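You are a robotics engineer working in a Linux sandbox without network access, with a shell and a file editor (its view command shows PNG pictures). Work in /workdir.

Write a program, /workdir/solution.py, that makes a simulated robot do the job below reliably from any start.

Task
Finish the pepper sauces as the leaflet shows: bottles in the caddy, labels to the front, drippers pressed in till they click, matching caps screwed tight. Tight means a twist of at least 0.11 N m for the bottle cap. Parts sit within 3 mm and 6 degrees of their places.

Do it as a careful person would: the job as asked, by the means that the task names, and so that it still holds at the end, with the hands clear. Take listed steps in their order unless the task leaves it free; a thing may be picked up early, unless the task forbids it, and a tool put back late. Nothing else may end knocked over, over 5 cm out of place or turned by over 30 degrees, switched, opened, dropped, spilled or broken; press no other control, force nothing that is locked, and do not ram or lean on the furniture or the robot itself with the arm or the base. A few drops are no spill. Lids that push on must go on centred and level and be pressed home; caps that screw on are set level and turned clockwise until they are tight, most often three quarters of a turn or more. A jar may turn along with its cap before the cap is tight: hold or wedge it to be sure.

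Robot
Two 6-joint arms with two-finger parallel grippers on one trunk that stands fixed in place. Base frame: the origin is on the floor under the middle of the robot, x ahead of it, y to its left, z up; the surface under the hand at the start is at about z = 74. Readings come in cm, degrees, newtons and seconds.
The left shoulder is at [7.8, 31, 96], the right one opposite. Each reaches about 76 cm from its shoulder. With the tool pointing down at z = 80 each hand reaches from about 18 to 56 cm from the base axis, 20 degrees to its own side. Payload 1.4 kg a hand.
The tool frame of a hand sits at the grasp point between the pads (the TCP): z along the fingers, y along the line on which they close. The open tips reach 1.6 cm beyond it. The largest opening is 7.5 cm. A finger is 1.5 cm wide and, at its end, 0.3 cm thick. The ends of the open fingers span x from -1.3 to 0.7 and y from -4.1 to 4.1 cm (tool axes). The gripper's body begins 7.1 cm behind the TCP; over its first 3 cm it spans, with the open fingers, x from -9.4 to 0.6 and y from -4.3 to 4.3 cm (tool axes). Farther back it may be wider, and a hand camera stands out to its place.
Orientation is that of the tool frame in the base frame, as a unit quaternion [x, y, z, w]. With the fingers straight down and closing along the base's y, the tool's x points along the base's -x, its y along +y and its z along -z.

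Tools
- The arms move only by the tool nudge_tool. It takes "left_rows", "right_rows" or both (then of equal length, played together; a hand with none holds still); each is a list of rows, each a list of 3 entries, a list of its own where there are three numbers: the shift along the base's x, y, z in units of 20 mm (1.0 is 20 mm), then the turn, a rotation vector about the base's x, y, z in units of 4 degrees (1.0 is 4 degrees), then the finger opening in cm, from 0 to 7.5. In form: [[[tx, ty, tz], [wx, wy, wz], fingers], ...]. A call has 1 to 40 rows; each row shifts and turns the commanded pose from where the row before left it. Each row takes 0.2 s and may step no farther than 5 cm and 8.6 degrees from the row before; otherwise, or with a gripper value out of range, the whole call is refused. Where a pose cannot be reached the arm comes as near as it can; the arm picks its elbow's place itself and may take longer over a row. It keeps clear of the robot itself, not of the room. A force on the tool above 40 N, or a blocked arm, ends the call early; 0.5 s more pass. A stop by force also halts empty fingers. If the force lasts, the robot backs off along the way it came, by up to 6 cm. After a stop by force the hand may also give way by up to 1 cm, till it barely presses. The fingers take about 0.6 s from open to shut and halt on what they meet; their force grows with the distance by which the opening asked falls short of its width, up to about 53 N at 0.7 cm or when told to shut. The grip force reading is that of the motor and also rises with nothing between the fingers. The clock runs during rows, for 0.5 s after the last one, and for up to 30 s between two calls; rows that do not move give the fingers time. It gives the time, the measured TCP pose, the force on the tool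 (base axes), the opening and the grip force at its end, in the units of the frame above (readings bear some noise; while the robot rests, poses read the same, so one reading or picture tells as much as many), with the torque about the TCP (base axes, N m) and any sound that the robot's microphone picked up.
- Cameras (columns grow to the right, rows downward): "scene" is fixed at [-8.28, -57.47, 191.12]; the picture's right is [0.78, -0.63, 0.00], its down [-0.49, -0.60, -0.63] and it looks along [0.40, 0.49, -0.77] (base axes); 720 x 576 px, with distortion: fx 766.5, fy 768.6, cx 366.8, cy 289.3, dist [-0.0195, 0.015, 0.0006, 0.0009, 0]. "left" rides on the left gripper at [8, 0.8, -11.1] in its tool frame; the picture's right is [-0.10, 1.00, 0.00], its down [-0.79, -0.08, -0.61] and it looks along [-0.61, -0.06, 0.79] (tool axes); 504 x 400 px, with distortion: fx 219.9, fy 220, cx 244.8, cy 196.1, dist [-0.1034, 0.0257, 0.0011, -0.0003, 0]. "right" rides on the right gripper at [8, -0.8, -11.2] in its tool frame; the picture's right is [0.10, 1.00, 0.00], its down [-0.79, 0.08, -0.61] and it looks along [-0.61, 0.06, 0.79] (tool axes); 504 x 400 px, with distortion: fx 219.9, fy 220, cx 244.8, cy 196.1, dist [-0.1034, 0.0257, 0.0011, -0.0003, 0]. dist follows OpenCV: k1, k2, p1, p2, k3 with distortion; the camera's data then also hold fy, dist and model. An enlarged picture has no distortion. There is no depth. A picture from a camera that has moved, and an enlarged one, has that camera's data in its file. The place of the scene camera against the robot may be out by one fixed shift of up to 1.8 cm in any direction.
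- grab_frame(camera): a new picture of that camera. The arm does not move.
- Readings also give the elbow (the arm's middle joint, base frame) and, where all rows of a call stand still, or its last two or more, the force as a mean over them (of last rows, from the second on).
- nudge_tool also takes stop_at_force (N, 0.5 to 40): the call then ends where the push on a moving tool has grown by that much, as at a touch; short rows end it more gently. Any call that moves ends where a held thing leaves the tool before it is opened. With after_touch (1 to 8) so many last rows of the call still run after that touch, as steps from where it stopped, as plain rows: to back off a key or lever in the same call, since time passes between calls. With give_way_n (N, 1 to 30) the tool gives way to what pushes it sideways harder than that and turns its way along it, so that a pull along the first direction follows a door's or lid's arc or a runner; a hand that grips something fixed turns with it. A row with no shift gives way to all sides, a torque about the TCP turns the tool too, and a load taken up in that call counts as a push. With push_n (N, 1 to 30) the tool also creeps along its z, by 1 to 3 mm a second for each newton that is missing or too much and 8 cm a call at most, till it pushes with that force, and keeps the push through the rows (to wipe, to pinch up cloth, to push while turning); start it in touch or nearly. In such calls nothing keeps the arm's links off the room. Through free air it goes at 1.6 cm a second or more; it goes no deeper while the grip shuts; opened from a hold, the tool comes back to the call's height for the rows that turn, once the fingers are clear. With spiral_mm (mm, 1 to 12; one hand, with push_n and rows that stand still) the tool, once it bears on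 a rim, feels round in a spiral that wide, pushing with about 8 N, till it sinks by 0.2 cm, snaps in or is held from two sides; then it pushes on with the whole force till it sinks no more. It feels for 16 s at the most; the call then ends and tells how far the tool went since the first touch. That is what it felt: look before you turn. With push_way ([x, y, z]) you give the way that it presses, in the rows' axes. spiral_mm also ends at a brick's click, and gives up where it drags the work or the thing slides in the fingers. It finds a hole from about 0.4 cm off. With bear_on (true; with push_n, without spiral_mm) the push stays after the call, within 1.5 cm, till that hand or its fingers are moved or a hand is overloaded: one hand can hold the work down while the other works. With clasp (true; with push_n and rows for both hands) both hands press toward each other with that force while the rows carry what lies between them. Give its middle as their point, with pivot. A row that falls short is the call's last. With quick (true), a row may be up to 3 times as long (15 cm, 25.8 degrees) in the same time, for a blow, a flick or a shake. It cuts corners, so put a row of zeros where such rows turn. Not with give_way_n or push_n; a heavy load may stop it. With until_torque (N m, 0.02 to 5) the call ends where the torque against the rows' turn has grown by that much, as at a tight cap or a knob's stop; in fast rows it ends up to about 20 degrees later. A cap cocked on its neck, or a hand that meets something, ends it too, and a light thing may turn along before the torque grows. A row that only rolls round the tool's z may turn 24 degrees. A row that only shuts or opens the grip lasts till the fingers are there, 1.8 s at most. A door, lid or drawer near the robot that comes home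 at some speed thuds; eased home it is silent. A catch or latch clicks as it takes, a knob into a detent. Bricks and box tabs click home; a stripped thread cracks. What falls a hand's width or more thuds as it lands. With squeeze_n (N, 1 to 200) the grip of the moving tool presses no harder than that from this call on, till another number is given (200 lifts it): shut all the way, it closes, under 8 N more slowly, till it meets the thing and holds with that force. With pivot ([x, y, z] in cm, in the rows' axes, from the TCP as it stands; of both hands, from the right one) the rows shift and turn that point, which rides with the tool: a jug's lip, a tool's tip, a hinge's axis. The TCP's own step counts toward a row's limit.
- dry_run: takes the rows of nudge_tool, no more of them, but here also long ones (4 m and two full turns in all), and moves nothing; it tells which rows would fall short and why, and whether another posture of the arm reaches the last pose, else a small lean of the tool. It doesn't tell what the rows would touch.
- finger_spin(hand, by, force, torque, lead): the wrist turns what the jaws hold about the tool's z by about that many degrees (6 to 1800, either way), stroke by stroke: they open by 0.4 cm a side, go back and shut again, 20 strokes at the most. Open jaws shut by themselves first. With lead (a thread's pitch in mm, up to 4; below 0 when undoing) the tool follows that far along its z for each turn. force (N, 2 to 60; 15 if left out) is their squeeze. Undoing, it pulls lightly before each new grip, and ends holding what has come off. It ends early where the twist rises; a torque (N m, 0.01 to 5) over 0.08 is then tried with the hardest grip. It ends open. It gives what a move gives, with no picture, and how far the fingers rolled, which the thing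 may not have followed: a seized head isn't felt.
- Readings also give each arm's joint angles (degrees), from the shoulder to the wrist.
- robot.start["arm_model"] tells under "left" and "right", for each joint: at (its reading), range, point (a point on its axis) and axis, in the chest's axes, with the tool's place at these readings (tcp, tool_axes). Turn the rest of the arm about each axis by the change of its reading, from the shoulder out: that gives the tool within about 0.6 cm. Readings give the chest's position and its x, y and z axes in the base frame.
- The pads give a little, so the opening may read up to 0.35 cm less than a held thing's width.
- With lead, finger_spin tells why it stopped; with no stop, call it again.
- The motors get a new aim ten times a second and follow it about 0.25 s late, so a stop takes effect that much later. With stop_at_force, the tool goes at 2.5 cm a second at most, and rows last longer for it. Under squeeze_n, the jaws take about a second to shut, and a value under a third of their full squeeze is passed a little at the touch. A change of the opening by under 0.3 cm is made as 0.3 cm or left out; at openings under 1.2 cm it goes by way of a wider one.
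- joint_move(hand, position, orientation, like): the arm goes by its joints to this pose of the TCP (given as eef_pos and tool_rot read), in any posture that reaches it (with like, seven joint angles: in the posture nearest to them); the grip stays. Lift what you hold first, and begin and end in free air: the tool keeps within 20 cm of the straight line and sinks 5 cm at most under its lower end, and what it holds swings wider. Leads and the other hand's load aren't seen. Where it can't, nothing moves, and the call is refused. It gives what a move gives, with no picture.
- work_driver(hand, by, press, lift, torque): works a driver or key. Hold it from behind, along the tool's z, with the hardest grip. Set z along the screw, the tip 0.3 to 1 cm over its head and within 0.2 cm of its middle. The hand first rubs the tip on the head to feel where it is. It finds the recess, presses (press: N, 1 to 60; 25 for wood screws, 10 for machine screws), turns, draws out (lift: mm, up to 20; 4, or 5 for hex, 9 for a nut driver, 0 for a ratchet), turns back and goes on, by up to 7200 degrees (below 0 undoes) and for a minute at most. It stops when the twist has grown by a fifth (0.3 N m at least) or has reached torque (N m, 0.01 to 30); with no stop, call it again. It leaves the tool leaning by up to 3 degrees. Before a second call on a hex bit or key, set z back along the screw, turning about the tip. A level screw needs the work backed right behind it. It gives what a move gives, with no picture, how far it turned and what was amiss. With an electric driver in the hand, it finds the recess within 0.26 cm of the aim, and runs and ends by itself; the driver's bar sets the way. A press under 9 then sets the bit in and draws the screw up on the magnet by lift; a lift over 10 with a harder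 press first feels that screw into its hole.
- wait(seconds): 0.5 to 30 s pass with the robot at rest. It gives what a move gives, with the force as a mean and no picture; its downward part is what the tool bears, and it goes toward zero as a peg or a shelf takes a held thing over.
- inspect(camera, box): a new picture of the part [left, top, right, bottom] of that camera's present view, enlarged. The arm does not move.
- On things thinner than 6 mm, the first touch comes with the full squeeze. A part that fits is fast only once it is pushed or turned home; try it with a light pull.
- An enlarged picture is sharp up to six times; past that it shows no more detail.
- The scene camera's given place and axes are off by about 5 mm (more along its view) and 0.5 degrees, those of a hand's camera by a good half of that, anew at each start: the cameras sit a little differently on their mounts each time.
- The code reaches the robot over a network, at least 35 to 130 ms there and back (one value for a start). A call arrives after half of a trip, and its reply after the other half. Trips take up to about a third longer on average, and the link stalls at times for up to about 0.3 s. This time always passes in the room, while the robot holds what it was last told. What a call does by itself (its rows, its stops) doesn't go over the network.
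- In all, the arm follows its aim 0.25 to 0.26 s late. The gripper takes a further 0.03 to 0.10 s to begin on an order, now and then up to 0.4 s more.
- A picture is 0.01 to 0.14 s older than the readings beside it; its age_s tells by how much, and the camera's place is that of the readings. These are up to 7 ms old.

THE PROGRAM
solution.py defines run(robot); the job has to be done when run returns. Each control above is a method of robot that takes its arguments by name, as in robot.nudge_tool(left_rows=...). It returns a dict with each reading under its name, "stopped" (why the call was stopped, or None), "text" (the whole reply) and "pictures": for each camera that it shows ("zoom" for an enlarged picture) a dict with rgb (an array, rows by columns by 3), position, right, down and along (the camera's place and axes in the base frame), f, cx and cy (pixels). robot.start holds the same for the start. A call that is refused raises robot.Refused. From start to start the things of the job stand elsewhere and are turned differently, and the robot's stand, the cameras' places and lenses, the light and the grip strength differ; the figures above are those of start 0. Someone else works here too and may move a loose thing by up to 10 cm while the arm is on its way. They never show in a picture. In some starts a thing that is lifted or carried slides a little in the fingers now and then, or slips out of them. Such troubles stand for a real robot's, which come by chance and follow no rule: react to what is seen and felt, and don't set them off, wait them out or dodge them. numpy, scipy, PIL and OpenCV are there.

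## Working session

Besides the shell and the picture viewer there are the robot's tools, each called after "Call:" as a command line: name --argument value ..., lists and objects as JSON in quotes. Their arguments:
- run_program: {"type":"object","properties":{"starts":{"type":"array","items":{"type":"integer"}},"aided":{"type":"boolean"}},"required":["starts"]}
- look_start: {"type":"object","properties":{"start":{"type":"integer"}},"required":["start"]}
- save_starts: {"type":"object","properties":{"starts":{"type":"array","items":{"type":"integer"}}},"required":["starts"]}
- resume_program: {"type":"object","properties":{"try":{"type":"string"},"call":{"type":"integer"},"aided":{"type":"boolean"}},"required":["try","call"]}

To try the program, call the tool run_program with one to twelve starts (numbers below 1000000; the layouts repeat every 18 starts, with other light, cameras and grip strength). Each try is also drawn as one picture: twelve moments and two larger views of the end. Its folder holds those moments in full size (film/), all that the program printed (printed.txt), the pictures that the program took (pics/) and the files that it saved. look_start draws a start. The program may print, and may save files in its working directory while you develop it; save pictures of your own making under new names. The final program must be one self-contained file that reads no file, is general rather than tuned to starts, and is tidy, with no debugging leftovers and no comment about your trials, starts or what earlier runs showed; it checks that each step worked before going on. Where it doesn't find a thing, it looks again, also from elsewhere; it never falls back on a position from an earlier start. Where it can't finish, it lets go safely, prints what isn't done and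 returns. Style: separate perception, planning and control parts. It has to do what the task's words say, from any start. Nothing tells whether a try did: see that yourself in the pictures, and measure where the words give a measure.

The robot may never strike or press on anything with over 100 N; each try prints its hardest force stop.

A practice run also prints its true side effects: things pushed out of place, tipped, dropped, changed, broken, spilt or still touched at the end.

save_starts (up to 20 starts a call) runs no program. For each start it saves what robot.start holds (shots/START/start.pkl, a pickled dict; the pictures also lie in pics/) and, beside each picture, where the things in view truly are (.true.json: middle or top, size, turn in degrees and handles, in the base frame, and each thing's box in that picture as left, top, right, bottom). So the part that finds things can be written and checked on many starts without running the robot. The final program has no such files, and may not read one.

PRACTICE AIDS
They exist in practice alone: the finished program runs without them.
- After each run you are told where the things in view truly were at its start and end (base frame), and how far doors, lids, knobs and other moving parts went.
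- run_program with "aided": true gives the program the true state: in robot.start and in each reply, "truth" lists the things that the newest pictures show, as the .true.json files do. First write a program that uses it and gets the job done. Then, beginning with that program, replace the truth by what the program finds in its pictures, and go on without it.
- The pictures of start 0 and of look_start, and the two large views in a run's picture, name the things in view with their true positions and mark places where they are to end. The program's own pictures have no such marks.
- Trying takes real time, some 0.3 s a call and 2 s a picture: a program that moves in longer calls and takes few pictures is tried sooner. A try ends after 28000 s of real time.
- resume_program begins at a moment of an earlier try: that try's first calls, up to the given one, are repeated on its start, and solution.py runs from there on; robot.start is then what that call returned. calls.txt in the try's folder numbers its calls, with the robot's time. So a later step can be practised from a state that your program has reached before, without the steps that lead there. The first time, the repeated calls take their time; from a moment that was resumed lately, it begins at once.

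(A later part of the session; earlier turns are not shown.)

```bash
cd /workdir/dev; ls; cat build.sh; wc -l src/*; ls /workdir/runs | tail -5
```

```text
al.py
all.py
an10.py
an11.py
an12.py
an13.py
an14.py
an2.py
an3.py
an4.py
an5.py
an6.py
an7.py
an8.py
an9.py
build.sh
cad.pkl
cadt.py
cal.py
cal2.py
cal3.py
cal4.py
capon.py
col.py
d11.py
d114.py
dbg.py
dfit.py
dfit2.py
dr.py
dsel.pkl
dz.py
e1.py
e10.py
e11.py
e12.py
e13.py
e14.py
e15.py
e16.py
e17.py
e2.py
e3.py
e4.py
e5.py
e6.py
e7.py
e8.py
e9.py
ed.py
ed1.py
ed2.py
edge.pkl
elb.py
ent.py
exp_drop.py
exp_gap.py
exp_inj2.py
exp_inject.py
exp_mount.py
exp_press.py
exp_push.py
exp_regrip.py
exp_spiral.py
exp_spout.py
fing.py
fit0.py
g1.py
g2.py
geo.py
held.py
kin.py
lay.pkl
lay.py
lg.sh
lie.py
lie2.py
lie3.py
mini.py
mos.py
nfit.py
nsel.pkl
off.py
pl.sh
plan.py
plat.py
reach.py
rel.py
res.py
src
src_old1
src_old10
src_old11
src_old12
src_old13
src_old14
src_old2
src_old3
src_old4
src_old5
src_old6
src_old7
src_old8
src_old9
stats.py
t1.py
t_lie.py
t_me.py
t_slid.py
trace.py
wide.py
wood2.py
xlib.py
#!/bin/bash
cd /workdir/dev
if [ "$1" = final ]; then cat src/*.py > ../solution.py; else cat src/*.py trace.py "$@" > ../solution.py; fi
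python3 -m py_compile ../solution.py && wc -l ../solution.py
   321 src/a_geometry.py
   320 src/b_perception.py
   239 src/b_scene.py
   191 src/c_planning.py
   325 src/c_tasks.py
   310 src/d_control.py
   180 src/e_looking.py
   458 src/f_job.py
  2344 total
046_start172
046_start173
046_start175
046_start176
046_start180
```

```bash
cd /workdir/dev; cat src/a_geometry.py src/c_planning.py
```

```text
"""Finish the pepper sauce set: bottles into the caddy, drippers pressed in, caps screwed tight.

Lengths are in cm and angles in degrees. A pose is a 4 x 4 matrix in the base frame.
The file has five parts: geometry, perception, planning, control and the job itself.
"""
import contextlib
import functools
import itertools

import cv2
import numpy as np
from numpy.linalg import inv, norm
from scipy.ndimage import gaussian_filter1d
from scipy.spatial.transform import Rotation

# ======================================================================================
# Geometry: poses and the shapes of the parts and of the hand
# ======================================================================================

TABLE = 74.0
UP = np.array([0.0, 0.0, 1.0])
COLOURS = ("green", "yellow", "red")    # left to right, as on the leaflet and the caddy's strip
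POCKET_PITCH, POCKET_FLOOR, CADDY_TOP = 7.5, 1.0, 4.0
BOTTLE_TOP, CAP_TOP, REST_TOP, REST_PITCH = 11.8, 3.5, 1.6, 5.0
CAP_LOOSE, CAP_TIGHT = BOTTLE_TOP - 0.65, BOTTLE_TOP - 1.25     # where a cap's rim stands on its bottle
PLUG, FLANGE, SPOUT = 0.81, 0.93, 1.75  # a dripper's frame lies on the underside of its flange
FINGERTIP, OPEN = 1.6, 7.5


def turn(vector):
    """The rotation matrix of a rotation vector. Like the helpers below, it also takes stacks."""
    vector = np.array(vector, float)
    return Rotation.from_rotvec(vector.reshape(-1, 3), degrees=True).as_matrix().reshape(*vector.shape, 3)


def turn_of(frame):
    matrix = frame[..., :3, :3]
    return Rotation.from_matrix(matrix.reshape(-1, 3, 3)).as_rotvec(degrees=True).reshape(matrix.shape[:-1])


def about_z(angle):
    return turn(np.multiply.outer(angle, UP))


def spun(angle):
    return pose(rotation=about_z(angle))


def pose(position=(0, 0, 0), rotation=np.eye(3)):
    result = np.zeros((*np.broadcast_shapes(np.shape(position)[:-1], rotation.shape[:-2]), 4, 4))
    result[..., :3, :3], result[..., :3, 3], result[..., 3, 3] = rotation, position, 1
    return result


def place_of(frame):
    return frame[..., :3, 3]


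def upright(place, yaw=0.0, z=TABLE):
    return pose(np.asarray(place, float)[..., :2] @ np.eye(2, 3) + z * UP, about_z(yaw))


def apply(frame, points):
    offset = place_of(frame) if np.ndim(points) == 1 or frame.ndim == 2 else place_of(frame)[..., None, :]
    return np.asarray(points, float) @ frame[..., :3, :3].swapaxes(-1, -2) + offset


def shifted(frame, shift):
    return pose(shift) @ frame


def wrap(angle, period=360.0):
    return (angle + period / 2) % period - period / 2


def bearing(vector):
    return np.degrees(np.arctan2(vector[..., 1], vector[..., 0]))


def yaw_of(frame):
    return bearing(frame[..., :3, 0])


def tilt_of(frame):
    """How far a frame's z leans from the vertical, whether it points up or down."""
    return np.degrees(np.arccos(np.minimum(np.abs(frame[..., 2, 2]), 1)))


def levelled(frame, point):
    """The upright pose with the same turn about z that leaves one point of the frame where it is."""
    return pose(apply(frame, point), about_z(yaw_of(frame))) @ pose(-np.asarray(point, float))


def apart(a, b):
    return norm(a[..., :2, 3] - b[..., :2, 3], axis=-1)


def misfit(a, b):
    """How far two upright poses are apart, or turned against each other, as a share of what counts as out of place."""
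    return np.maximum(apart(a, b) / 5, np.abs(wrap(yaw_of(a) - yaw_of(b))) / 30)


def glide(start, end, shares):
    """Poses at some shares of the way from one upright pose to another."""
    shares = np.asarray(shares, float)
    return shifted(start @ spun(shares * wrap(yaw_of(end) - yaw_of(start))), np.multiply.outer(shares, place_of(end - start)))


def grid(*axes):
    return np.stack(np.meshgrid(*axes, indexing="ij"), -1).reshape(-1, len(axes)).astype(float)


def hand_pose(position, heading, tilt=0.0):
    """The fingers point down, then swing forward by `tilt`; the camera trails the heading."""
    return pose(position, about_z(heading) @ turn(np.multiply.outer(tilt, [0, -1, 0])) @ np.diag([-1.0, 1.0, -1.0]))


def heading_of(hand):
    return bearing(hand[..., :3, 1]) - 90.0


class Loft:
    """A solid through level sections, each a rounded rectangle.

    A section is (z, half length, half width, corner radius, mark[, x, y]). Its mark tells how its
    rim shows in a picture: 1 as a crease, 0 only in silhouette, -1 not dependably.
    """

    def __init__(self, sections, at=(0, 0, 0), hole=False, glass=False):
        table = np.array([(*row, 0, 0)[:7] for row in sections], float)
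        table[:, [5, 6, 0]] += at
        self.table, self.hole, self.glass, self.sharp = table, hole, glass, table[:, 3].max() == 0
        count = 1 if self.sharp else 9
        angles = np.concatenate([np.linspace(0, np.pi / 2, count) + k * np.pi / 2 for k in range(4)])
        signs = np.repeat([[1, 1], [-1, 1], [-1, -1], [1, -1]], count, 0)
        outward = np.c_[np.cos(angles), np.sin(angles)]
        self.rings = np.array([np.c_[signs * [a - r + 1e-4, b - r + 1e-4] + r * outward + [x, y],
                                     np.full(len(angles), z)] for z, a, b, r, _, x, y in table])
        self.next = np.roll(self.rings, -1, 1)
        self.normals = np.cross(self.next[1:] - self.rings[:-1], self.rings[1:] - self.next[:-1])

    def depth(self, points):
        """How far points lie inside the solid; negative outside."""
        z, table = points[..., 2], self.table
        a, b, r, x, y = (np.interp(z, table[:, 0], table[:, k]) for k in (1, 2, 3, 5, 6))
        dx, dy = np.abs(points[..., 0] - x) - a + r, np.abs(points[..., 1] - y) - b + r
        side = r - np.hypot(np.maximum(dx, 0), np.maximum(dy, 0)) - np.minimum(np.maximum(dx, dy), 0)
        return np.minimum(side, np.minimum(z - table[0, 0], table[-1, 0] - z + self.hole))

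    def cloud(self, spacing=1.5):
        """Points that fill a sharp loft, or lie round the rims of a round one."""
        if not self.sharp:
            return self.rings[:, ::4].reshape(-1, 3)
        table, points = self.table, []
        for z in np.linspace(table[0, 0], table[-1, 0], int(np.ptp(table[:, 0]) / spacing) + 2):
            a, b, x, y = (np.interp(z, table[:, 0], table[:, k]) for k in (1, 2, 5, 6))
            points.append(grid(*(np.linspace(m - h, m + h, int(2 * h / spacing) + 2) for m, h in ((x, a), (y, b))), [z]))
        return np.vstack(points)

    def edges(self, eye):
        """Starts and ends of the silhouette and crease segments, seen from `eye`."""
        facing = np.einsum("ijk,ijk->ij", self.normals, eye - self.rings[:-1]) > 0
        row = np.ones((1, facing.shape[1]), bool)
        faces = np.vstack([row & (eye[2] < self.table[0, 0]), facing, row & (eye[2] > self.table[-1, 0])])
        mark = self.table[:, 4:5]
        rim = ((faces[:-1] != faces[1:]) & (mark >= 0)) | ((faces[:-1] | faces[1:]) & (mark > 0))
        before = np.roll(facing, 1, 1)
        side = (facing | before) if self.sharp else (facing != before)
        if self.hole:
            rim, side = row & (mark > 0), side & False
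        return (np.vstack([self.rings[rim], self.rings[:-1][side]]),
                np.vstack([self.next[rim], self.rings[1:][side]]))


class Shape:
    """A union of lofts, of which one that is a hole is taken out of those before it.

    It looks the same after a turn of `period` about z, or is round. With a `lean` it is a part that has
    fallen over by that much, its top toward x; `kind` is then the shape of the part as it stands.
    """

    def __init__(self, *lofts, period=0, lean=0, kind=None):
        self.lofts, self.period, self.lean, self.kind = lofts, period, lean, kind or self
        self.solids = [loft for loft in lofts if not loft.hole]
        corners = np.vstack([loft.rings.reshape(-1, 3) for loft in self.solids])
        self.tipping = pose(rotation=turn([0, lean, 0])) @ pose(-kind.middle) if lean else pose()
        self.corners = apply(self.tipping, corners)
        low, high = self.corners.min(0), self.corners.max(0)
        self.middle, self.bottom = (low + high) / 2, low[2] * UP
        self.radius = norm(self.corners - self.middle, axis=1).max()
        self.cloud = apply(self.tipping, np.vstack([loft.cloud() for loft in self.solids]))
        first = Loft([(z, *high[:2], 0, 0) for z in (low[2], high[2])]) if lean else lofts[0]
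        rim = first.rings[0][::1 if first.sharp else 4]
        self.foot = np.linspace(rim, np.roll(rim, 1, 0), 12 if first.sharp else 2, endpoint=False).reshape(-1, 3)

    def resting(self, place, yaw=0.0):
        """Its pose on the table."""
        return upright(place, yaw, TABLE - self.bottom[2])

    def depth(self, points):
        depth, points = -np.inf, apply(inv(self.tipping), points) if self.lean else points
        for loft in self.lofts:
            depth = np.minimum(depth, -loft.depth(points)) if loft.hole else np.maximum(depth, loft.depth(points))
        return depth

    def edges(self, eye):
        starts, ends = zip(*(loft.edges(apply(inv(self.tipping), eye)) for loft in self.lofts))
        return apply(self.tipping, np.vstack(starts)), apply(self.tipping, np.vstack(ends))


def circle(z, radius, mark=0):
    return z, radius, radius, radius, mark


def dripper_head(z=0.0):
    return (Loft([circle(z, 0.99), circle(z + FLANGE, 1.0, 1), circle(z + 1.09, 0.51)]),
            Loft([circle(z + 1.09, 0.51, -1), circle(z + SPOUT, 0.305, 1)]),
            Loft([circle(z + SPOUT - 0.2, 0.12), circle(z + SPOUT, 0.12, 1)], hole=True))


@functools.lru_cache(64)
def hand_shape(opening):
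    """The two fingers and the gripper's body, in the tool frame."""
    profile = ((-7.5, -9.4, 2.2), (-5.2, -6.0, 2.2), (-3.0, -3.5, 1.3), (-1.3, -2.2, 0.6), (1.6, -0.35, 0.25))
    fingers = [Loft([(z, (0.58 - back) / 2, thick / 2, 0, 0, (0.58 + back) / 2, sign * (opening + thick) / 2)
                     for z, back, thick in profile]) for sign in (-1, 1)]
    return Shape(*fingers, Loft([(-11.0, 5.0, 5.6, 0, 0, -4.4, 0), (-6.0, 4.1, 5.6, 0, 0, -3.5, 0)]))


CADDY = Shape(Loft([(0, 11.8, 4.0, 0, -1), (CADDY_TOP, 11.8, 4.0, 0, 1)]),
              *(Loft([(POCKET_FLOOR, 2.07, 2.07, 0, 0), (3.77, 2.07, 2.07, 0, 1), (CADDY_TOP, 2.25, 2.25, 0, 1)],
                     (k * POCKET_PITCH, 0, 0), hole=True) for k in (-1, 0, 1)), period=180)
NECK = Shape(Loft([circle(9.0, 1.095, -1), circle(10.41, 1.107, -1)]),
             Loft([circle(10.41, 1.107, 1), circle(11.735, 1.113, 1), circle(BOTTLE_TOP, 1.075)], glass=True),
             Loft([circle(11.0, 0.647), circle(11.75, 0.647, 1), circle(BOTTLE_TOP, 0.9)], hole=True))
BOTTLE = Shape(Loft([(0, 1.97, 1.97, 0.5, 0), (7.8, 1.97, 1.97, 0.5, 0), (9.48, 0.79, 0.79, 0.17, -1)]), *NECK.lofts, period=90)
CAP = Shape(Loft([circle(0, 1.495), circle(3.33, 1.495, 1), circle(CAP_TOP, 1.35, 1)]),
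            Loft([circle(0, 1.2, 1), circle(0.01, 0.01)], hole=True))
DRIPPER_HEAD = Shape(*dripper_head())
DRIPPER = Shape(*dripper_head(), Loft([circle(-PLUG, 0.507), circle(-0.65, 0.64), circle(0, 0.64, -1)]))
PLUGGED = Shape(*BOTTLE.solids, *dripper_head(BOTTLE_TOP))
REST = Shape(Loft([(0, 7.5, 2.0, 0, -1), (REST_TOP, 7.5, 2.0, 0, 1)]), period=180)
TRUNK = Shape(Loft([(z, 4.0, 47.0, 0, 0) for z in (TABLE, TABLE + 12)], (11, 0, 0)))

# The ways in which a part can come to lie on the table, the upright one first.
LIES = {kind: [kind, *(Shape(*kind.lofts, period=360 * (lean < 180), lean=lean, kind=kind) for lean in leans)]
        for kind, leans in ((BOTTLE, [90]), (DRIPPER, [62, 90, 130]), (CAP, [90, 180]))}


@functools.lru_cache(16)
def laden_caddy(places):
    """The caddy with bottles standing in its pockets, at these places along it."""
    return Shape(*CADDY.lofts, *(Loft(loft.table, (x, 0, POCKET_FLOOR), loft.hole, loft.glass) for x in places for loft in BOTTLE.lofts))


class Trouble(Exception):
    """A step did not come off."""


class Moved(Trouble):
    """A thing is not where it was."""

    def __init__(self, thing):
        super().__init__(f"the {thing.name} is not where it was")
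        self.thing = thing


class Thing:
    """A part of the job. It rides on its carrier, which is another part or an arm, or lies loose."""

    def __init__(self, name, shape, colour):
        self.name, self.shape, self.colour = name, shape, colour
        self.faces = np.zeros(360 // (shape.period or 360))     # evidence for each side being the front
        self.astray = False         # whether it has got away, and so may lie any way up
        self.carrier = self.local = self.seat = None
        self.clicked = False        # whether a dripper has been heard to go home
        self.turned = 0.0           # how far a cap has been screwed on
        self.doubt = 0.0            # how far off its place may be
        self.sought = 0             # how many searches for it have come to nothing

    @property
    def known(self):
        return self.local is not None and (not self.seated or self.carrier.known)

    @property
    def seated(self):
        return isinstance(self.carrier, Thing)

    @property
    def base(self):
        """The thing at the bottom of its stack."""
        return self.carrier.base if self.seated else self

    @property
    def pose(self):
        if self.local is None:
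            raise Trouble(f"the {self.name} has not been found")
        return self.local if self.carrier is None else self.carrier.pose @ self.local

    def put(self, frame, carrier=None):
        self.carrier, self.local = carrier, frame if carrier is None else inv(carrier.pose) @ frame

    def sit(self, carrier, seat):
        self.carrier, self.local, self.seat = carrier, seat, seat

    def forget(self):
        self.carrier = self.local = None
        self.shape, self.astray = self.shape.kind, self.shape.kind in LIES
        self.faces[:] = 0

    def rides_on(self, other):
        return self.carrier is other or (self.seated and self.carrier.rides_on(other))

    @property
    def front(self):
        """The turn from its pose to the one that has its label or strip toward -y, or None while in doubt."""
        order = np.argsort(self.faces)
        best, second = self.faces[order[-1]], self.faces[order[-2]]
        if best - second > 0.5 and (best > 0.5 or second < -0.5):
            return spun(order[-1] * self.shape.period)
        return None


# ======================================================================================
# Planning: what the arms can reach, and ways that keep clear of things
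# ======================================================================================

JOINTS = [0, 1, 3, 4, 5, 6]     # the arm model lists a seventh joint, which is fixed
SHOULDER, ELBOW = 1, 2
SPILL = 30.0                    # how far an open bottle may lean


class Kinematics:
    """One arm's joints, built from the robot's own model."""

    def __init__(self, model, chest):
        self.rest = np.array(model["at"])[JOINTS]
        self.low, self.high = np.array(model["range"], float)[JOINTS].T
        self.low[ELBOW] += 10
        self.points = apply(chest, np.array(model["point"])[JOINTS])
        axes = np.array(model["axis"])[JOINTS] @ chest[:3, :3].T
        self.axes = axes / norm(axes, axis=1, keepdims=True)
        self.tool = chest @ pose(model["tcp"], Rotation.from_matrix(np.array(model["tool_axes"]).T).as_matrix())
        self.shoulder = self.points[0]

    def forward(self, joints):
        """The tool's pose, its shift and turn per degree of each joint, and the joints' places."""
        spins = turn(self.axes * (joints - self.rest)[..., None])
        links = pose(self.points - (spins @ self.points[..., None])[..., 0], spins)
        for k in range(1, 6):
            links[..., k, :, :] = links[..., k - 1, :, :] @ links[..., k, :, :]
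        axes, points = ((links[..., :3, :3] @ own[..., None])[..., 0] for own in (self.axes, self.points))
        points, tool = points + place_of(links), links[..., -1, :, :] @ self.tool
        shifts = np.radians(np.cross(axes, place_of(tool)[..., None, :] - points))
        return tool, np.concatenate([shifts, axes], -1).swapaxes(-1, -2), points

    def radial(self, point):
        return bearing(point - self.shoulder)

    def distance(self, point):
        return norm((point - self.shoulder)[..., :2], axis=-1)

    def twist(self, tool):
        """The hand's heading, counted from the way out from the shoulder."""
        return wrap(heading_of(tool) - self.radial(place_of(tool)))

    def inverse(self, target, joints=None, slack=0.002):
        """Joints for poses. They are not numbers where a pose is missed by more than `slack` cm, or ten times as many degrees."""
        if joints is None:
            joints = np.tile(self.rest, (*target.shape[:-2], 1))
            joints[..., 0] += self.axes[0, 2] * (self.radial(place_of(target)) - self.radial(place_of(self.tool)))
            joints[..., 5] += self.axes[5, 2] * (self.twist(target) - self.twist(self.tool))
        scale = np.array([1, 1, 1, 0.1, 0.1, 0.1])
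        for _ in range(20):
            tool, jacobian, _ = self.forward(joints)
            error = scale * np.concatenate([place_of(target - tool), turn_of(target @ inv(tool))], -1)
            miss = norm(error, axis=-1, keepdims=True)
            if miss.max() < 0.002:
                break
            back = jacobian.swapaxes(-1, -2) * scale
            pull = (back @ error[..., None])[..., 0]
            back = back * np.where(pull > 0, joints < self.high, joints > self.low)[..., None]
            step = np.linalg.solve(back @ back.swapaxes(-1, -2) + 2e-5 * np.eye(6), back @ error[..., None])[..., 0]
            joints = np.clip(joints + step * 25 / np.maximum(np.abs(step).max(-1, keepdims=True), 25), self.low, self.high)
        return np.where(miss < slack, joints, np.nan)

    def margin(self, joints):
        """Degrees left to the nearest joint limit, or to an elbow that is too straight for fine moves."""
        return np.nan_to_num(np.minimum(joints - self.low - 8 * np.eye(6)[ELBOW], self.high - joints).min(-1), nan=-90.0)

    def straight(self, start, target, step=2.5):
        """Poses along a straight way with gentle ends. The heading turns the way round that the wrist allows."""
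        swing = self.twist(target) - self.twist(start) + wrap(self.radial(place_of(target)) - self.radial(place_of(start)))
        shift, lean = place_of(target - start), turn_of(about_z(-swing) @ target[:3, :3] @ start[:3, :3].T)
        count = int(1.4 * max(norm(shift) / step, np.hypot(swing, norm(lean)) / 7.0)) + 1
        share = np.arange(1, count + 1) / count
        share -= 0.4 * np.sin(2 * np.pi * share) / (2 * np.pi)
        return pose(place_of(start) + np.outer(share, shift),
                    about_z(swing * share) @ turn(np.outer(share, lean)) @ start[:3, :3])


def box(low, high, frame=np.eye(4)):
    return inv(frame @ pose(np.add(low, high) / 2)), np.subtract(high, low) / 2


class Space:
    """The room that an arm has: between the parts, the robot, the parked other arm and the unsurveyed surroundings."""

    def __init__(self, scene, arms):
        self.scene, self.arms = scene, arms
        self.fixed = [box((-99, -47, 0), (15, 47, 85))]
        self.fixed += [box(arm.kinematics.shoulder + [-6, -6, -20], arm.kinematics.shoulder + [6, 6, 9]) for arm in arms]
        self.bounds, self.taken, self.leeway = [], np.zeros((0, 3)), 0.0
        self.failed = []        # hand poses at which something did not come off

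    def occupied(self):
        corners = apply(self.scene.caddy.pose, CADDY.foot) - [1.5, 0, 0]
        return np.vstack([corners, *(place_of(thing.pose) for thing in self.scene.loose())])

    def fence(self):
        """Keep the arms to the stretch of table that the parts take up, or did at first: beyond it stand the leaflets and other things."""
        taken, self.bounds = np.vstack([self.taken, self.occupied()]), []
        for low, high, beside, gap, lean in ((0, 99, 2, 7.0, 20.0), (-99, 5, 4, 4.3, 8.0), (-99, 15, 12, 4.3, 8.0)):
            own = taken[(taken[:, 1] > low - beside) & (taken[:, 1] < high + beside)]
            foot = pose((own[:, 0].max(initial=40) + gap + self.leeway, 0, TABLE), turn([0, lean, 0]))
            self.bounds.append(box((0, low, 0), (40, high, 27), foot))
        self.bounds.append(box((15, max(taken[:, 1].max() + 14, 44), 0), (99, 199, 110)))
        self.bounds.append(box((15, -199, 0), (99, min(taken[:, 1].min() - 11, -39), 110)))

    def widen(self):
        """Venture a little farther out, where the fence leaves no way to do the job."""
        self.leeway = min(self.leeway + 1.0, 3.0)
        self.fence()

    def clearance(self, arm, joints, opening, load=None, ignore=()):
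        """The least gap to anything, for each of some postures. The fingertips may come close to the table."""
        boxes = self.fixed + self.bounds
        for thing in self.scene.things:
            if thing.known and thing not in ignore and thing.base is not load:
                boxes += [box(loft.rings.min((0, 1)), loft.rings.max((0, 1)), thing.pose @ thing.shape.tipping)
                          for loft in thing.shape.solids]
        (tools, balls), hand = arm.balls(joints), hand_shape(round(opening, 1)).cloud
        cloud = apply(tools, hand)
        lowest = cloud[..., 2] + np.interp(hand[:, 2], [-6, -1.3], [-0.5, 2])
        gaps = np.minimum(lowest.min(1), (balls[..., 2] - balls[..., 3]).min(1)) - TABLE
        if load is not None:
            carried = apply(tools @ load.local, load.shape.cloud)
            cloud, gaps = np.concatenate([cloud, carried], 1), np.minimum(gaps, 2 * (carried[..., 2].min(1) - TABLE))
            if load.shape is BOTTLE:
                gaps = np.minimum(gaps, SPILL - tilt_of(tools @ load.local))
        points = np.concatenate([balls[..., :3], cloud], 1).astype(np.float32)
        radii = np.r_[balls[0, :, 3], np.zeros(cloud.shape[1])]
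        for frame, half in boxes:
            out = np.abs(apply(frame, points)) - half
            gaps = np.minimum(gaps, (norm(np.maximum(out, 0), axis=-1) + np.minimum(out.max(-1), 0) - radii).min(1))
        other = self.arms[arm is self.arms[0]]
        theirs = np.vstack([other.balls(other.solve(other.parking))[1], [*place_of(other.parking), 5.5]])
        between = norm(balls[:, :, None, :3] - theirs[:, :3], axis=-1) - balls[:, :, None, 3] - theirs[:, 3]
        return np.minimum(gaps, between.min((1, 2)) - 2)

    def cost(self, arm, tools, opening, load=None, ignore=()):
        """How awkward each of some hand poses is; infinite where it is out of reach or blocked."""
        flat = tools.reshape(-1, 4, 4)
        joints, cost = arm.solve(flat), np.full(len(flat), np.inf)
        margin = arm.kinematics.margin(joints)
        good = margin > 2
        if good.any():
            gaps = self.clearance(arm, joints[good], opening, load, ignore)
            cramped = np.maximum(2.0 - gaps, 0) ** 2 + 4 * np.maximum(1 - margin[good] / 15, 0) ** 2
            cost[good] = np.where(gaps > 0.25, cramped, np.inf)
        for tool in self.failed:
            cost += 3 * (norm(place_of(flat - tool), axis=-1) < 3) * (norm(turn_of(flat @ inv(tool)), axis=-1) < 20)
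        return cost.reshape(tools.shape[:-2])

    @staticmethod
    def detours(kinematics, start, target):
        """Poses along ways from one pose to another: straight, then going up and in toward the shoulder more and more."""
        ends = np.array([start, target])
        reach = kinematics.distance(place_of(ends))[:, None]
        yield kinematics.straight(start, target)
        for rise, pull in sorted(grid([0, 4, 8, 12, 17], [0, 4, 9, 15]).tolist(), key=sum):
            inward = (kinematics.shoulder - place_of(ends)) * [1, 1, 0] / reach * np.clip(reach - 30, 0, pull)
            stops = start, *shifted(ends, inward + np.outer(ends[:, 2, 3].max() + rise - ends[:, 2, 3], UP)), target
            yield np.concatenate([kinematics.straight(a, b) for a, b in zip(stops, stops[1:])])

    @staticmethod
    def escapes(kinematics, start, goal, gaps):
        """Ways by the joints alone that leave both ends farther and farther, each time to where there is most room."""
        steps = np.random.default_rng(0).normal(0, (4, 7, 9, 9, 6, 6), (120, 6))
        out, back = [start], [goal]
        for _ in range(5):
            for leg in (out, back):
                ways = np.linspace(leg[-1], np.clip(leg[-1] + steps, kinematics.low + 3, kinematics.high - 3), 5)[1:]
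                room = gaps(ways.reshape(-1, 6)).reshape(4, -1)
                leg += list(ways[:, np.argmax(3 * np.minimum(room.min(0), 2) + np.minimum(room[-1], 10))])
            between = np.linspace(out[-1], back[-1], int(np.abs(out[-1] - back[-1]).max() / 3.5) + 2)
            yield np.vstack([out, between, back[::-1]])

    def way(self, arm, target):
        """Joints along a clear way to a pose; or None."""
        gaps = functools.partial(self.clearance, arm, opening=arm.width if arm.load else max(arm.width, arm.opening), load=arm.load)
        goal, best = arm.solve(target), (-np.inf, None)
        if np.isnan(goal).any():
            return None
        wanted = min(3.0, gaps(np.array([arm.joints, goal])).min() - 0.15)
        enough = min(wanted - 0.5, 0.8)
        for paths, bar in ((map(arm.solve, self.detours(arm.kinematics, arm.pose, target)), wanted),
                           (self.escapes(arm.kinematics, arm.joints, goal, gaps), enough)):
            while best[0] < bar and (path := next(paths, None)) is not None:
                if not np.isnan(path).any():
                    best = max(best, (gaps(path).min(), path), key=lambda choice: choice[0])
        return best[1] if best[0] >= enough else None
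```

```bash
cd /workdir/dev; cat src/c_tasks.py
```

```text
class Grip:
    """The ways to take a kind of thing: hand poses in its frame, by tilt and by heading.

    They bring the tool's point `pad` to the thing's `point`. `stops` are how far back along the
    fingers the hand halts to look on its way in. Shut on it, they are `width` apart, or up to `play` more.
    """

    def __init__(self, point, headings, tilts, ease, opening, squeeze, width, stops, pad=(0, 0, 0), rise=0.0, play=0.0):
        tilt, heading = np.meshgrid(np.array(tilts, float), np.array(headings, float), indexing="ij")
        place = np.multiply.outer(rise * np.sin(np.radians(tilt)), UP) + point
        self.poses = hand_pose(place, heading, tilt) @ pose(-np.array(pad, float))
        self.point, self.awkward = np.array(point, float), ((tilt - ease[0]) / ease[1]) ** 2
        self.opening, self.squeeze, self.width, self.stops, self.play = opening, squeeze, width, stops, play

    def fits(self, width):
        return -0.4 < width - self.width < 0.4 + self.play


SQUARE, ROUND = range(0, 360, 90), range(0, 360, 15)
GRIPS = {
    BOTTLE: Grip((0, 0, 6.8), SQUARE, (7, 15, 25, 35, 45), (15, 18), 6.6, 30, 3.97, (9, 4.5, 1.5)),
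    CAP: Grip((0, 0, 2.3), ROUND, (0, 10, 20, 30, 40), (5, 22), 5.2, 25, 2.87, (7, 3.5, 0)),
    DRIPPER: Grip((0, 0, 0.55), ROUND, (0, 6, 12, 18, 24, 30), (0, 12), 3.6, 30, 1.85, (6, 2.5, 0.6, 0), (0.05, 0, 1.2), 0.58),
}


def righting_grip(lie):
    """The ways to take a fallen part. The best lean the hand far over, so that it can swing the part up."""
    usual, headings, tilts = GRIPS[lie.kind], (0, 180) if lie.period else ROUND[::2], np.arange(-40, 46, 5)
    point, pad, wanted, ease = {BOTTLE: (usual.point, 0.5, 25, 10), CAP: (CAP.middle, 0.6, 40, 9),
                                DRIPPER: (FLANGE / 2 * UP, 1.2, min(lie.lean, 90) - 50, 5)}[lie.kind]
    grip = Grip(apply(lie.tipping, point), headings, tilts, (0, 45), usual.opening, usual.squeeze, usual.width, usual.stops, (0.05, 0, pad))
    ready = np.outer(tilts, [-1, 1]) if lie.period else np.abs(tilts)[:, None]
    grip.awkward = grip.awkward + np.minimum(np.maximum(wanted - ready, 0) / ease, 3.5) ** 2
    return grip


def rough_grip(lie):
    """The ways to take a small fallen part from any side, just to get it out of an awkward place."""
    usual = GRIPS[lie.kind]
    grip = Grip(lie.bottom + 0.4 * UP, ROUND, range(-20, 46, 10), (10, 25), usual.opening + 0.6, 15, usual.width, usual.stops,
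                (0.05, 0, FINGERTIP), play=1.5)
    grip.awkward = grip.awkward + 3 * np.sin(np.radians(2 * np.array(ROUND))) ** 2
    return grip


GRIPS.update({lie: righting_grip(lie) for lies in LIES.values() for lie in lies[1:]})
SPOUT_GRIP = Grip((0, 0, 1.3), ROUND, (0, 6, 12, 18, 24), (0, 12), 3.6, 30, 0.7, (6, 2.5, 0.6), (0.1, 0, 2.05), 0.5, play=1.0)
WALL_GRIPS = [Grip((side * POCKET_PITCH / 2, 0, 3.7), (90, 270), (10, 20, 28, 36), (20, 25), 5.5, 25, 3.36, (9, 5, 2.5), (-0.3, 0, 0))
              for side in (-1, 1)]

# How far above its seat a thing begins to go in, and how far above that it halts for a picture.
ENTRY = {BOTTLE: CADDY_TOP - POCKET_FLOOR, DRIPPER: PLUG, CAP: BOTTLE_TOP + FLANGE - CAP_LOOSE}
HOVERS = {BOTTLE: (2.3, 1.6, 1.0, 0.6), DRIPPER: (2.5, 1.8, 0.9, 0.45), CAP: (2.6, 1.9, 1.15, 0.5)}
SIGHTED = {BOTTLE: 27, DRIPPER: 15, CAP: 24}    # at a greater tilt of the hand, the camera judges the entry badly
DETOUR = {BOTTLE: 7, DRIPPER: 11, CAP: 7}       # the cost of a stopover on the table, where a dripper stands none too firmly
RIGHTING = {BOTTLE: 12, DRIPPER: 12, CAP: 24}   # a part that is set down leaning by up to this much settles by itself
SIGHTS = np.array([(0, 0, 15), (0, 0, 24), (3, 12, 20), (3, -12, 20), (3, 20, 24), (3, -20, 24)], float)

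# Two fingertips against a side of the caddy, too low to tip it, steer it along a gentle arc. A push is given
# by the way that the fingers face and the turn for each cm.
PUSHES = np.vstack([grid((90, 270), np.arange(-3.5, 3.6, 0.25)), grid((0, 180), [0])])
ARCS = np.stack([np.linalg.matrix_power(pose(about_z(PUSHES @ [1, 0.5])[..., 0], about_z(PUSHES[:, 1])), length)
                 for length in range(24)], 1)
STANDOFF = pose([-2, 0, -6])    # from where the fingers come in to push


def least(costs):
    """The index of the least of the costs, or None if they are all infinite."""
    return np.unravel_index(np.argmin(costs), costs.shape) if np.isfinite(costs).any() else None


def screened(point, eyes, others, margin):
    """For each of some places of a camera, how many of the other things come within a margin of its line to a point."""
    lines = np.linspace(point, eyes, 30).reshape(30, -1, 3)
    return np.sum([(shape.depth(apply(inv(frame), lines)) > -margin).any(0) for shape, frame in others]
                  + [np.zeros(lines.shape[1])], 0).reshape(eyes.shape[:-1])


def landing(thing, lie, short):
    """The hand's pose in the frame of a lie into which it sets its load down, with its tilt `short` of what that takes."""
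    own = thing.local @ thing.shape.tipping
    lean = np.degrees(np.arctan2(-own[0, 2], -own[2, 2]))
    side = min((1, -1), key=lambda side: abs(wrap(lean - side * lie.lean)))
    tilt = wrap(lean - side * lie.lean)
    hand = hand_pose(np.zeros(3), 0, tilt - np.clip(tilt, -short, short))
    level = apply(hand @ thing.local, thing.shape.corners)[:, 2].min() - lie.bottom[2]
    yaw = 90 - 90 * side if lie.lean else yaw_of(hand @ own)
    return inv(upright(apply(hand @ thing.local, thing.shape.middle), yaw, level)) @ hand


class Planner:
    """Chooses grasps, places and points of view."""

    def __init__(self, scene, space, arms):
        self.scene, self.space, self.arms = scene, space, arms

    def vantage(self, arm, thing, faces=False, tried=()):
        """The cost and the hand pose of a good view of a thing, or of those of its faces that are still in doubt."""
        middle = apply(thing.pose, thing.shape.middle)
        twist, tilt, sight = grid(range(-120, 121, 30), (0, 15, 30, 45), range(len(SIGHTS))).T
        sights = SIGHTS[sight.astype(int)] * (1.2 if thing.shape.radius > 7 else 1)
        tools = hand_pose(middle, arm.kinematics.radial(middle) + twist, tilt) @ pose(-sights)
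        eyes = place_of(tools @ arm.mount)
        cost = norm(sights, axis=1) / 10 + np.abs(twist) / 120 + np.abs(tilt - 15) / 30
        cost += 3 * screened(middle, eyes, [(TRUNK, pose()), *self.scene.around(thing, thing.pose)[len(self.scene.riders(thing)):]], 1.5)
        for eye in tried:
            cost += 4 * (norm(eyes - eye, axis=1) < 7)
        for side in np.flatnonzero(faces & (thing.faces > -0.5)):
            facing = (eyes - middle) @ self.scene.face_points(thing, side)[1] / norm(eyes - middle, axis=1)
            cost -= 6 * np.clip((facing - 0.2) / 0.15, 0, 1)
        cost += self.space.cost(arm, tools, OPEN, arm.load)
        cost += 5 * (tools[:, 2, 3] < TABLE + 14)
        return cost.min(), tools[cost.argmin()]

    def remoteness(self, thing):
        return min(arm.kinematics.distance(place_of(thing.pose)) for arm in self.arms)

    def approach_cost(self, arm, thing, grip, tools):
        """What it costs to bring the open fingers in to each of some grasps."""
        stops = np.stack([tools @ pose([0, 0, -back]) for back in {0, *grip.stops}])
        costs = self.space.cost(arm, stops, grip.opening, ignore=(thing, thing.carrier))
        return costs.max(0) + costs.mean(0)

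    def pick_cost(self, arm, thing, grip):
        tools = thing.pose @ grip.poses
        lifted = self.space.cost(arm, shifted(tools, 2 * UP), grip.opening, ignore=(thing, thing.carrier))
        return self.approach_cost(arm, thing, grip, tools) + lifted + grip.awkward

    def place_cost(self, arm, thing, tools, holder=None):
        height = ENTRY[thing.shape.kind] + HOVERS[thing.shape.kind][0] + 0.3
        stops = np.stack([tools, shifted(tools, height * UP), tools @ pose([0, 0, -3])])
        return self.space.cost(arm, stops, GRIPS[thing.shape].width + 1.4, ignore=(thing, holder)).sum(0)

    def seat_cost(self, arm, thing, holder, seat, hold):
        """What it costs to set a thing in its seat with the hand at `hold` on it. The camera should look down on the seat,
        past its neighbours."""
        tools, entry = holder.pose @ seat @ hold, ENTRY[thing.shape.kind] * UP
        neighbours = [(other.shape, other.pose) for other in self.scene.riders(self.scene.caddy) if other is not holder]
        hidden = screened(place_of(holder.pose @ seat).reshape(-1, 3)[0] + entry, place_of(tools @ arm.mount) + entry, neighbours, 0.5)
        flat = np.maximum(tilt_of(tools) - SIGHTED[thing.shape.kind], 0) / 5
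        return self.place_cost(arm, thing, tools, holder) + flat ** 2 + 4 * hidden

    def onward_cost(self, arm, thing, holder, seat):
        """For each grasp of the upright thing, what it costs to set it in its seat, if that is known."""
        if seat is None:
            return np.zeros((1, 1))
        cost = self.seat_cost(arm, thing, holder, seat, GRIPS[thing.shape.kind].poses)
        return cost if thing.shape.kind.period else cost.min(1, keepdims=True)

    def detour_cost(self, thing, holder, seat):
        """What it costs to get a thing to its seat by way of a stopover."""
        return DETOUR[thing.shape.kind] + min(self.onward_cost(arm, thing, holder, seat).min() for arm in self.arms)

    def grasp(self, thing, holder, seat, patience=0):
        """The arm and the grasp that take a thing to its seat, or to a stopover if that is better by more than `patience`,
        with their cost."""
        grip, choices, seat = GRIPS[thing.shape], [], None if thing.shape.lean else seat
        detour = self.detour_cost(thing, holder, seat) + patience
        for arm in self.arms:
            cost = self.pick_cost(arm, thing, grip) + np.minimum(self.onward_cost(arm, thing, holder, seat), detour)
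            if least(cost) is not None:
                choices.append((cost.min(), arm, grip.poses[least(cost)]))
        return min(choices, key=lambda choice: choice[0], default=None)

    def easiest(self, thing, grip):
        """The arm and the grasp with which a grip on a thing comes easiest; or None."""
        best = least(np.array([self.pick_cost(arm, thing, grip) for arm in self.arms]))
        return best and (self.arms[best[0]], grip.poses[best[1:]])

    def rescue(self, thing):
        """How to carry a fallen part that cannot be righted where it lies to open table: the arm, the grip, the grasp and
        the pose to leave it in; or None."""
        grip = rough_grip(thing.shape)
        choice = self.easiest(thing, grip)
        if choice is None:
            return None
        arm, grasp = choice
        frames = thing.shape.resting(place_of(self.free_spots(arm, thing.shape, thing.pose, 14))[:, None], np.arange(0, 360, 20))
        cost = self.place_cost(arm, thing, frames @ grasp) + self.sequel_cost(arm, thing, thing.shape, frames, None, None)
        return None if least(cost) is None else (arm, grip, grasp, frames[least(cost)])

    def seating(self, arm, holder, seat, patience):
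        """The seat of a held thing, turned to suit the arm if the thing is round; None if a stopover would be better by
        more than `patience`."""
        thing = arm.load
        if seat is None or thing.shape.lean:
            return None
        seats = seat @ spun(np.array([0] if thing.shape.period else ROUND))
        cost = self.seat_cost(arm, thing, holder, seats, inv(thing.local))
        if not cost.min() < self.detour_cost(thing, holder, seat) + patience:
            return None
        return seats[np.argmin(cost + np.abs(arm.kinematics.twist(holder.pose @ seats @ inv(thing.local))) / 90)]

    def free_spots(self, arm, shape, near, count):
        """Poses on open table within the stretch that the parts take up, the nearest first."""
        low, high = self.space.taken.min(0), self.space.taken.max(0)
        spots = upright(grid(np.arange(self.scene.near_edge + 5, high[0], 3), np.arange(low[1], high[1], 3)))
        reach = np.min([arm.kinematics.distance(place_of(spots)) for arm in self.arms], 0)
        awkward = apart(spots, near) / 10 + np.maximum(np.abs(reach - 34) - 6, 0) + 2 * np.maximum(7 - self.scene.gap(shape, spots), 0)
        awkward += np.maximum(arm.kinematics.distance(place_of(spots)) - 44, 0)
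        return spots[np.argsort(awkward)[:count]]

    def stopover(self, arm, holder=None, seat=None):
        """How to set a held thing down, as nearly upright as the hand can turn it: so that it can be taken anew, or so that more
        of its sides show. Gives its lie, its pose, and how far the hand's tilt falls short."""
        thing, kind = arm.load, arm.load.shape.kind
        spots = self.free_spots(arm, thing.shape, thing.pose if seat is None else holder.pose @ seat, 14)
        for lie in LIES[kind]:
            frames = lie.resting(place_of(spots)[:, None], np.arange(0, 360, 20))
            shorts, costs = np.linspace(0, RIGHTING[kind], 5), []
            for share, short in enumerate(shorts):
                costs.append(self.place_cost(arm, thing, frames @ landing(thing, lie, short)) + share ** 2 / 2)
                if np.min(costs) < share + 1 and not thing.shape.lean:
                    break
            cost = np.min(costs, 0) + np.arange(len(spots))[:, None] / 10
            if least(cost) is not None:
                cost += self.sequel_cost(arm, thing, lie, frames, holder, seat)
                return lie, frames[least(cost)], shorts[np.argmin(costs, 0)[least(cost)]]
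        self.space.widen()
        raise Trouble(f"there is no place to set the {thing.name} down")

    def sequel_cost(self, arm, thing, lie, frames, holder, seat):
        """For each of some poses in which a thing may be set down, what it costs to go on from there."""
        grip, costs = GRIPS[lie], [np.full(frames.shape[:-2], 40.0)]
        if lie is BOTTLE and thing.front is None:
            away = [yaw_of(frames) + side * lie.period - 90 - arm.kinematics.radial(place_of(frames))
                    for side in np.flatnonzero(thing.faces > -0.5)]
            return 4 * np.clip(np.cos(np.radians(away)), -0.2, 0.4).sum(0)
        headings = slice(None if lie.period else 1)     # a round thing can be taken from any side, however it was set down
        for other in self.arms:
            ahead = (grip.awkward + self.onward_cost(other, thing, holder, None if lie.lean else seat))[:, headings].ravel()
            for index in np.argsort(ahead)[:3]:
                tools = frames @ grip.poses[:, headings].reshape(-1, 4, 4)[index]
                costs.append(ahead[index] + self.approach_cost(other, thing, grip, tools))
        return np.min(costs, 0 if lie.period else (0, 2)).reshape(len(frames), -1)

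    def strain(self, frames):
        """How far the pockets of a caddy at each of some poses lie beyond the easy reach of the arms:
        of the nearer one, of the one on the drippers' side, and of the other."""
        pockets = apply(frames, grid([-POCKET_PITCH, 0, POCKET_PITCH], [0], [0]))
        main, other = (arm.kinematics.distance(pockets)
                       for arm in sorted(self.arms, key=lambda arm: arm.kinematics.distance(place_of(self.scene.rest.pose))))
        beyond = np.stack([(np.minimum(main, other) - 42) / 4, (main - 45) / 4, (other - 52) / 6, (28 - main) / 3])
        return (np.maximum(beyond, 0) ** 2).sum(0).max(-1)

    def caddy_spots(self):
        """Poses to which the caddy can slide, to be worked on with ease, and from which it can be pushed back; the best first."""
        scene, caddy = self.scene, self.scene.caddy
        moves = grid(np.arange(-21, 7, 1.5), np.arange(-18, 19, 1.5), range(-70, 71, 10))
        spots = shifted(caddy.pose @ spun(moves[:, 2]), moves * [1, 1, 0])
        astray = misfit(spots, caddy.pose) > 0.65
        cost = self.strain(spots) + np.abs(moves) @ [0.06, 0.06, 0.03] + 1.5 * moves.any(1) + 2 * astray
        cost += 0.5 * np.maximum(5 - scene.gap(CADDY, spots, [caddy]), 0)
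        cost += 10 * moves.any(1) * np.maximum(scene.near_edge + 1.5 - apply(spots, CADDY.foot)[..., 0].min(1), 0)
        parts = [thing for thing in scene.things if thing is not scene.rest]
        for index in np.argsort(cost):
            if self.is_clear(glide(caddy.pose, spots[index], np.linspace(0, 1, 16)), [caddy]):
                nearby = shifted(spots[index], [[-1.5, 0, 0], [0, -1, 0], [0, 1, 0]])
                if not astray[index] or all(self.way_back(spot, caddy.pose, 0.45, parts) for spot in nearby):
                    yield spots[index]

    def is_clear(self, path, ignore):
        gaps = self.scene.gap(CADDY, path, ignore)
        return gaps.min() > min(2.0, gaps[0] - 0.3)

    def escort_cost(self, arm, tools, opening, path, ignore):
        """For each of some hand poses on the caddy, what it costs to come in to it, go along a path with the caddy and leave."""
        along = path[np.linspace(0, len(path) - 1, 4).astype(int), None] @ tools.reshape(-1, 4, 4)
        stops = np.stack([*along, *(along[[0, -1]] @ STANDOFF)])
        return self.space.cost(arm, stops, opening, ignore=ignore).sum(0).reshape(tools.shape[:-2])

    def slide_grip(self, target):
        """The arm, the grip and the grasp with which to slide the empty caddy to a pose; or None."""
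        caddy, choices = self.scene.caddy, []
        for arm, grip in itertools.product(self.arms, WALL_GRIPS):
            cost = grip.awkward + self.approach_cost(arm, caddy, grip, caddy.pose @ grip.poses)
            cost = cost + self.escort_cost(arm, grip.poses, grip.opening, glide(caddy.pose, target, np.linspace(0, 1, 4)), [caddy])
            if least(cost) is not None:
                choices.append((cost.min(), arm, grip, grip.poses[least(cost)]))
        return min(choices, key=lambda choice: choice[0])[1:] if choices else None

    def shove(self, start, goal, tolerance, ignore):
        """The push that takes the caddy from one pose to within a misfit of another: the arm, its opening,
        the hand's pose on the caddy, and the caddy's motion; or None."""
        left = misfit(start @ ARCS, goal)
        cost = np.where(left < tolerance, left + apart(start @ ARCS, goal) / 10, np.inf)
        for way in np.argsort(cost.min(1))[:min(np.isfinite(cost).any(1).sum(), 12)]:
            side, motion = PUSHES[way, 0], ARCS[way, :max(cost[way].argmin(), 1) + 1]
            depth, opening = (CADDY.foot[:, 1].max(), 7.0) if side % 180 else (CADDY.foot[:, 0].max(), 5.0)
            feet = apply(start @ motion, CADDY.foot)[..., 0].min(1)
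            if self.is_clear(start @ motion, ignore) and feet.min() > min(self.scene.near_edge + 1, feet[0] - 0.2):
                tools = spun(side) @ hand_pose([-depth, 0, 2.3], 0, np.array([41, 46, 51])) @ pose([0.35, 0, -FINGERTIP])
                costs = np.array([self.escort_cost(arm, tools, opening, start @ motion, ignore) for arm in self.arms])
                if least(costs) is not None:
                    return self.arms[least(costs)[0]], opening, tools[least(costs)[1]], motion
        return None

    def way_back(self, start, goal, tolerance, ignore):
        """Like `shove`, but if need be it gives a push along the caddy's length, after which a second one will do."""
        for along in (0, 3, -3, 6, -6, 9, -9):
            between = start @ pose([along, 0, 0])
            choice = self.shove(between, goal, tolerance, ignore)
            choice = self.shove(start, between, 0.15, ignore) if choice and along else choice
            if choice:
                return choice
        return None

    def stroke(self, cap):
        """The arm, its tilt, and the headings along an easy clockwise stroke on a cap; or None."""
        point, choices = apply(cap.pose, GRIPS[CAP].point), []
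        for arm, tilt in itertools.product(self.arms, (0, 10, 20, 30)):
            headings = arm.kinematics.radial(point) + np.arange(96, -97, -12)
            tools = hand_pose(point, headings, tilt)
            stops = np.stack([tools, shifted(tools, UP / 2), hand_pose(point, headings, tilt + 15) @ pose([0, 0, -6])])
            cost = self.space.cost(arm, stops, GRIPS[CAP].opening, ignore=(cap.carrier, *self.scene.riders(cap.carrier)))
            for first, last in itertools.combinations(range(len(headings)), 2):
                if 4 <= last - first <= 11:
                    effort = cost[:2, first:last + 1].max() + cost[2, (first + last) // 2] / 2 + 30 / (last - first) + tilt / 10
                    choices.append((effort + abs(first + last - 16) / 20 + arm.kinematics.distance(point) / 20,
                                    arm, tilt, np.arange(headings[first], headings[last] - 1, -4)))
        best = min(choices, key=lambda choice: choice[0])
        return best[1:] if np.isfinite(best[0]) else None
```

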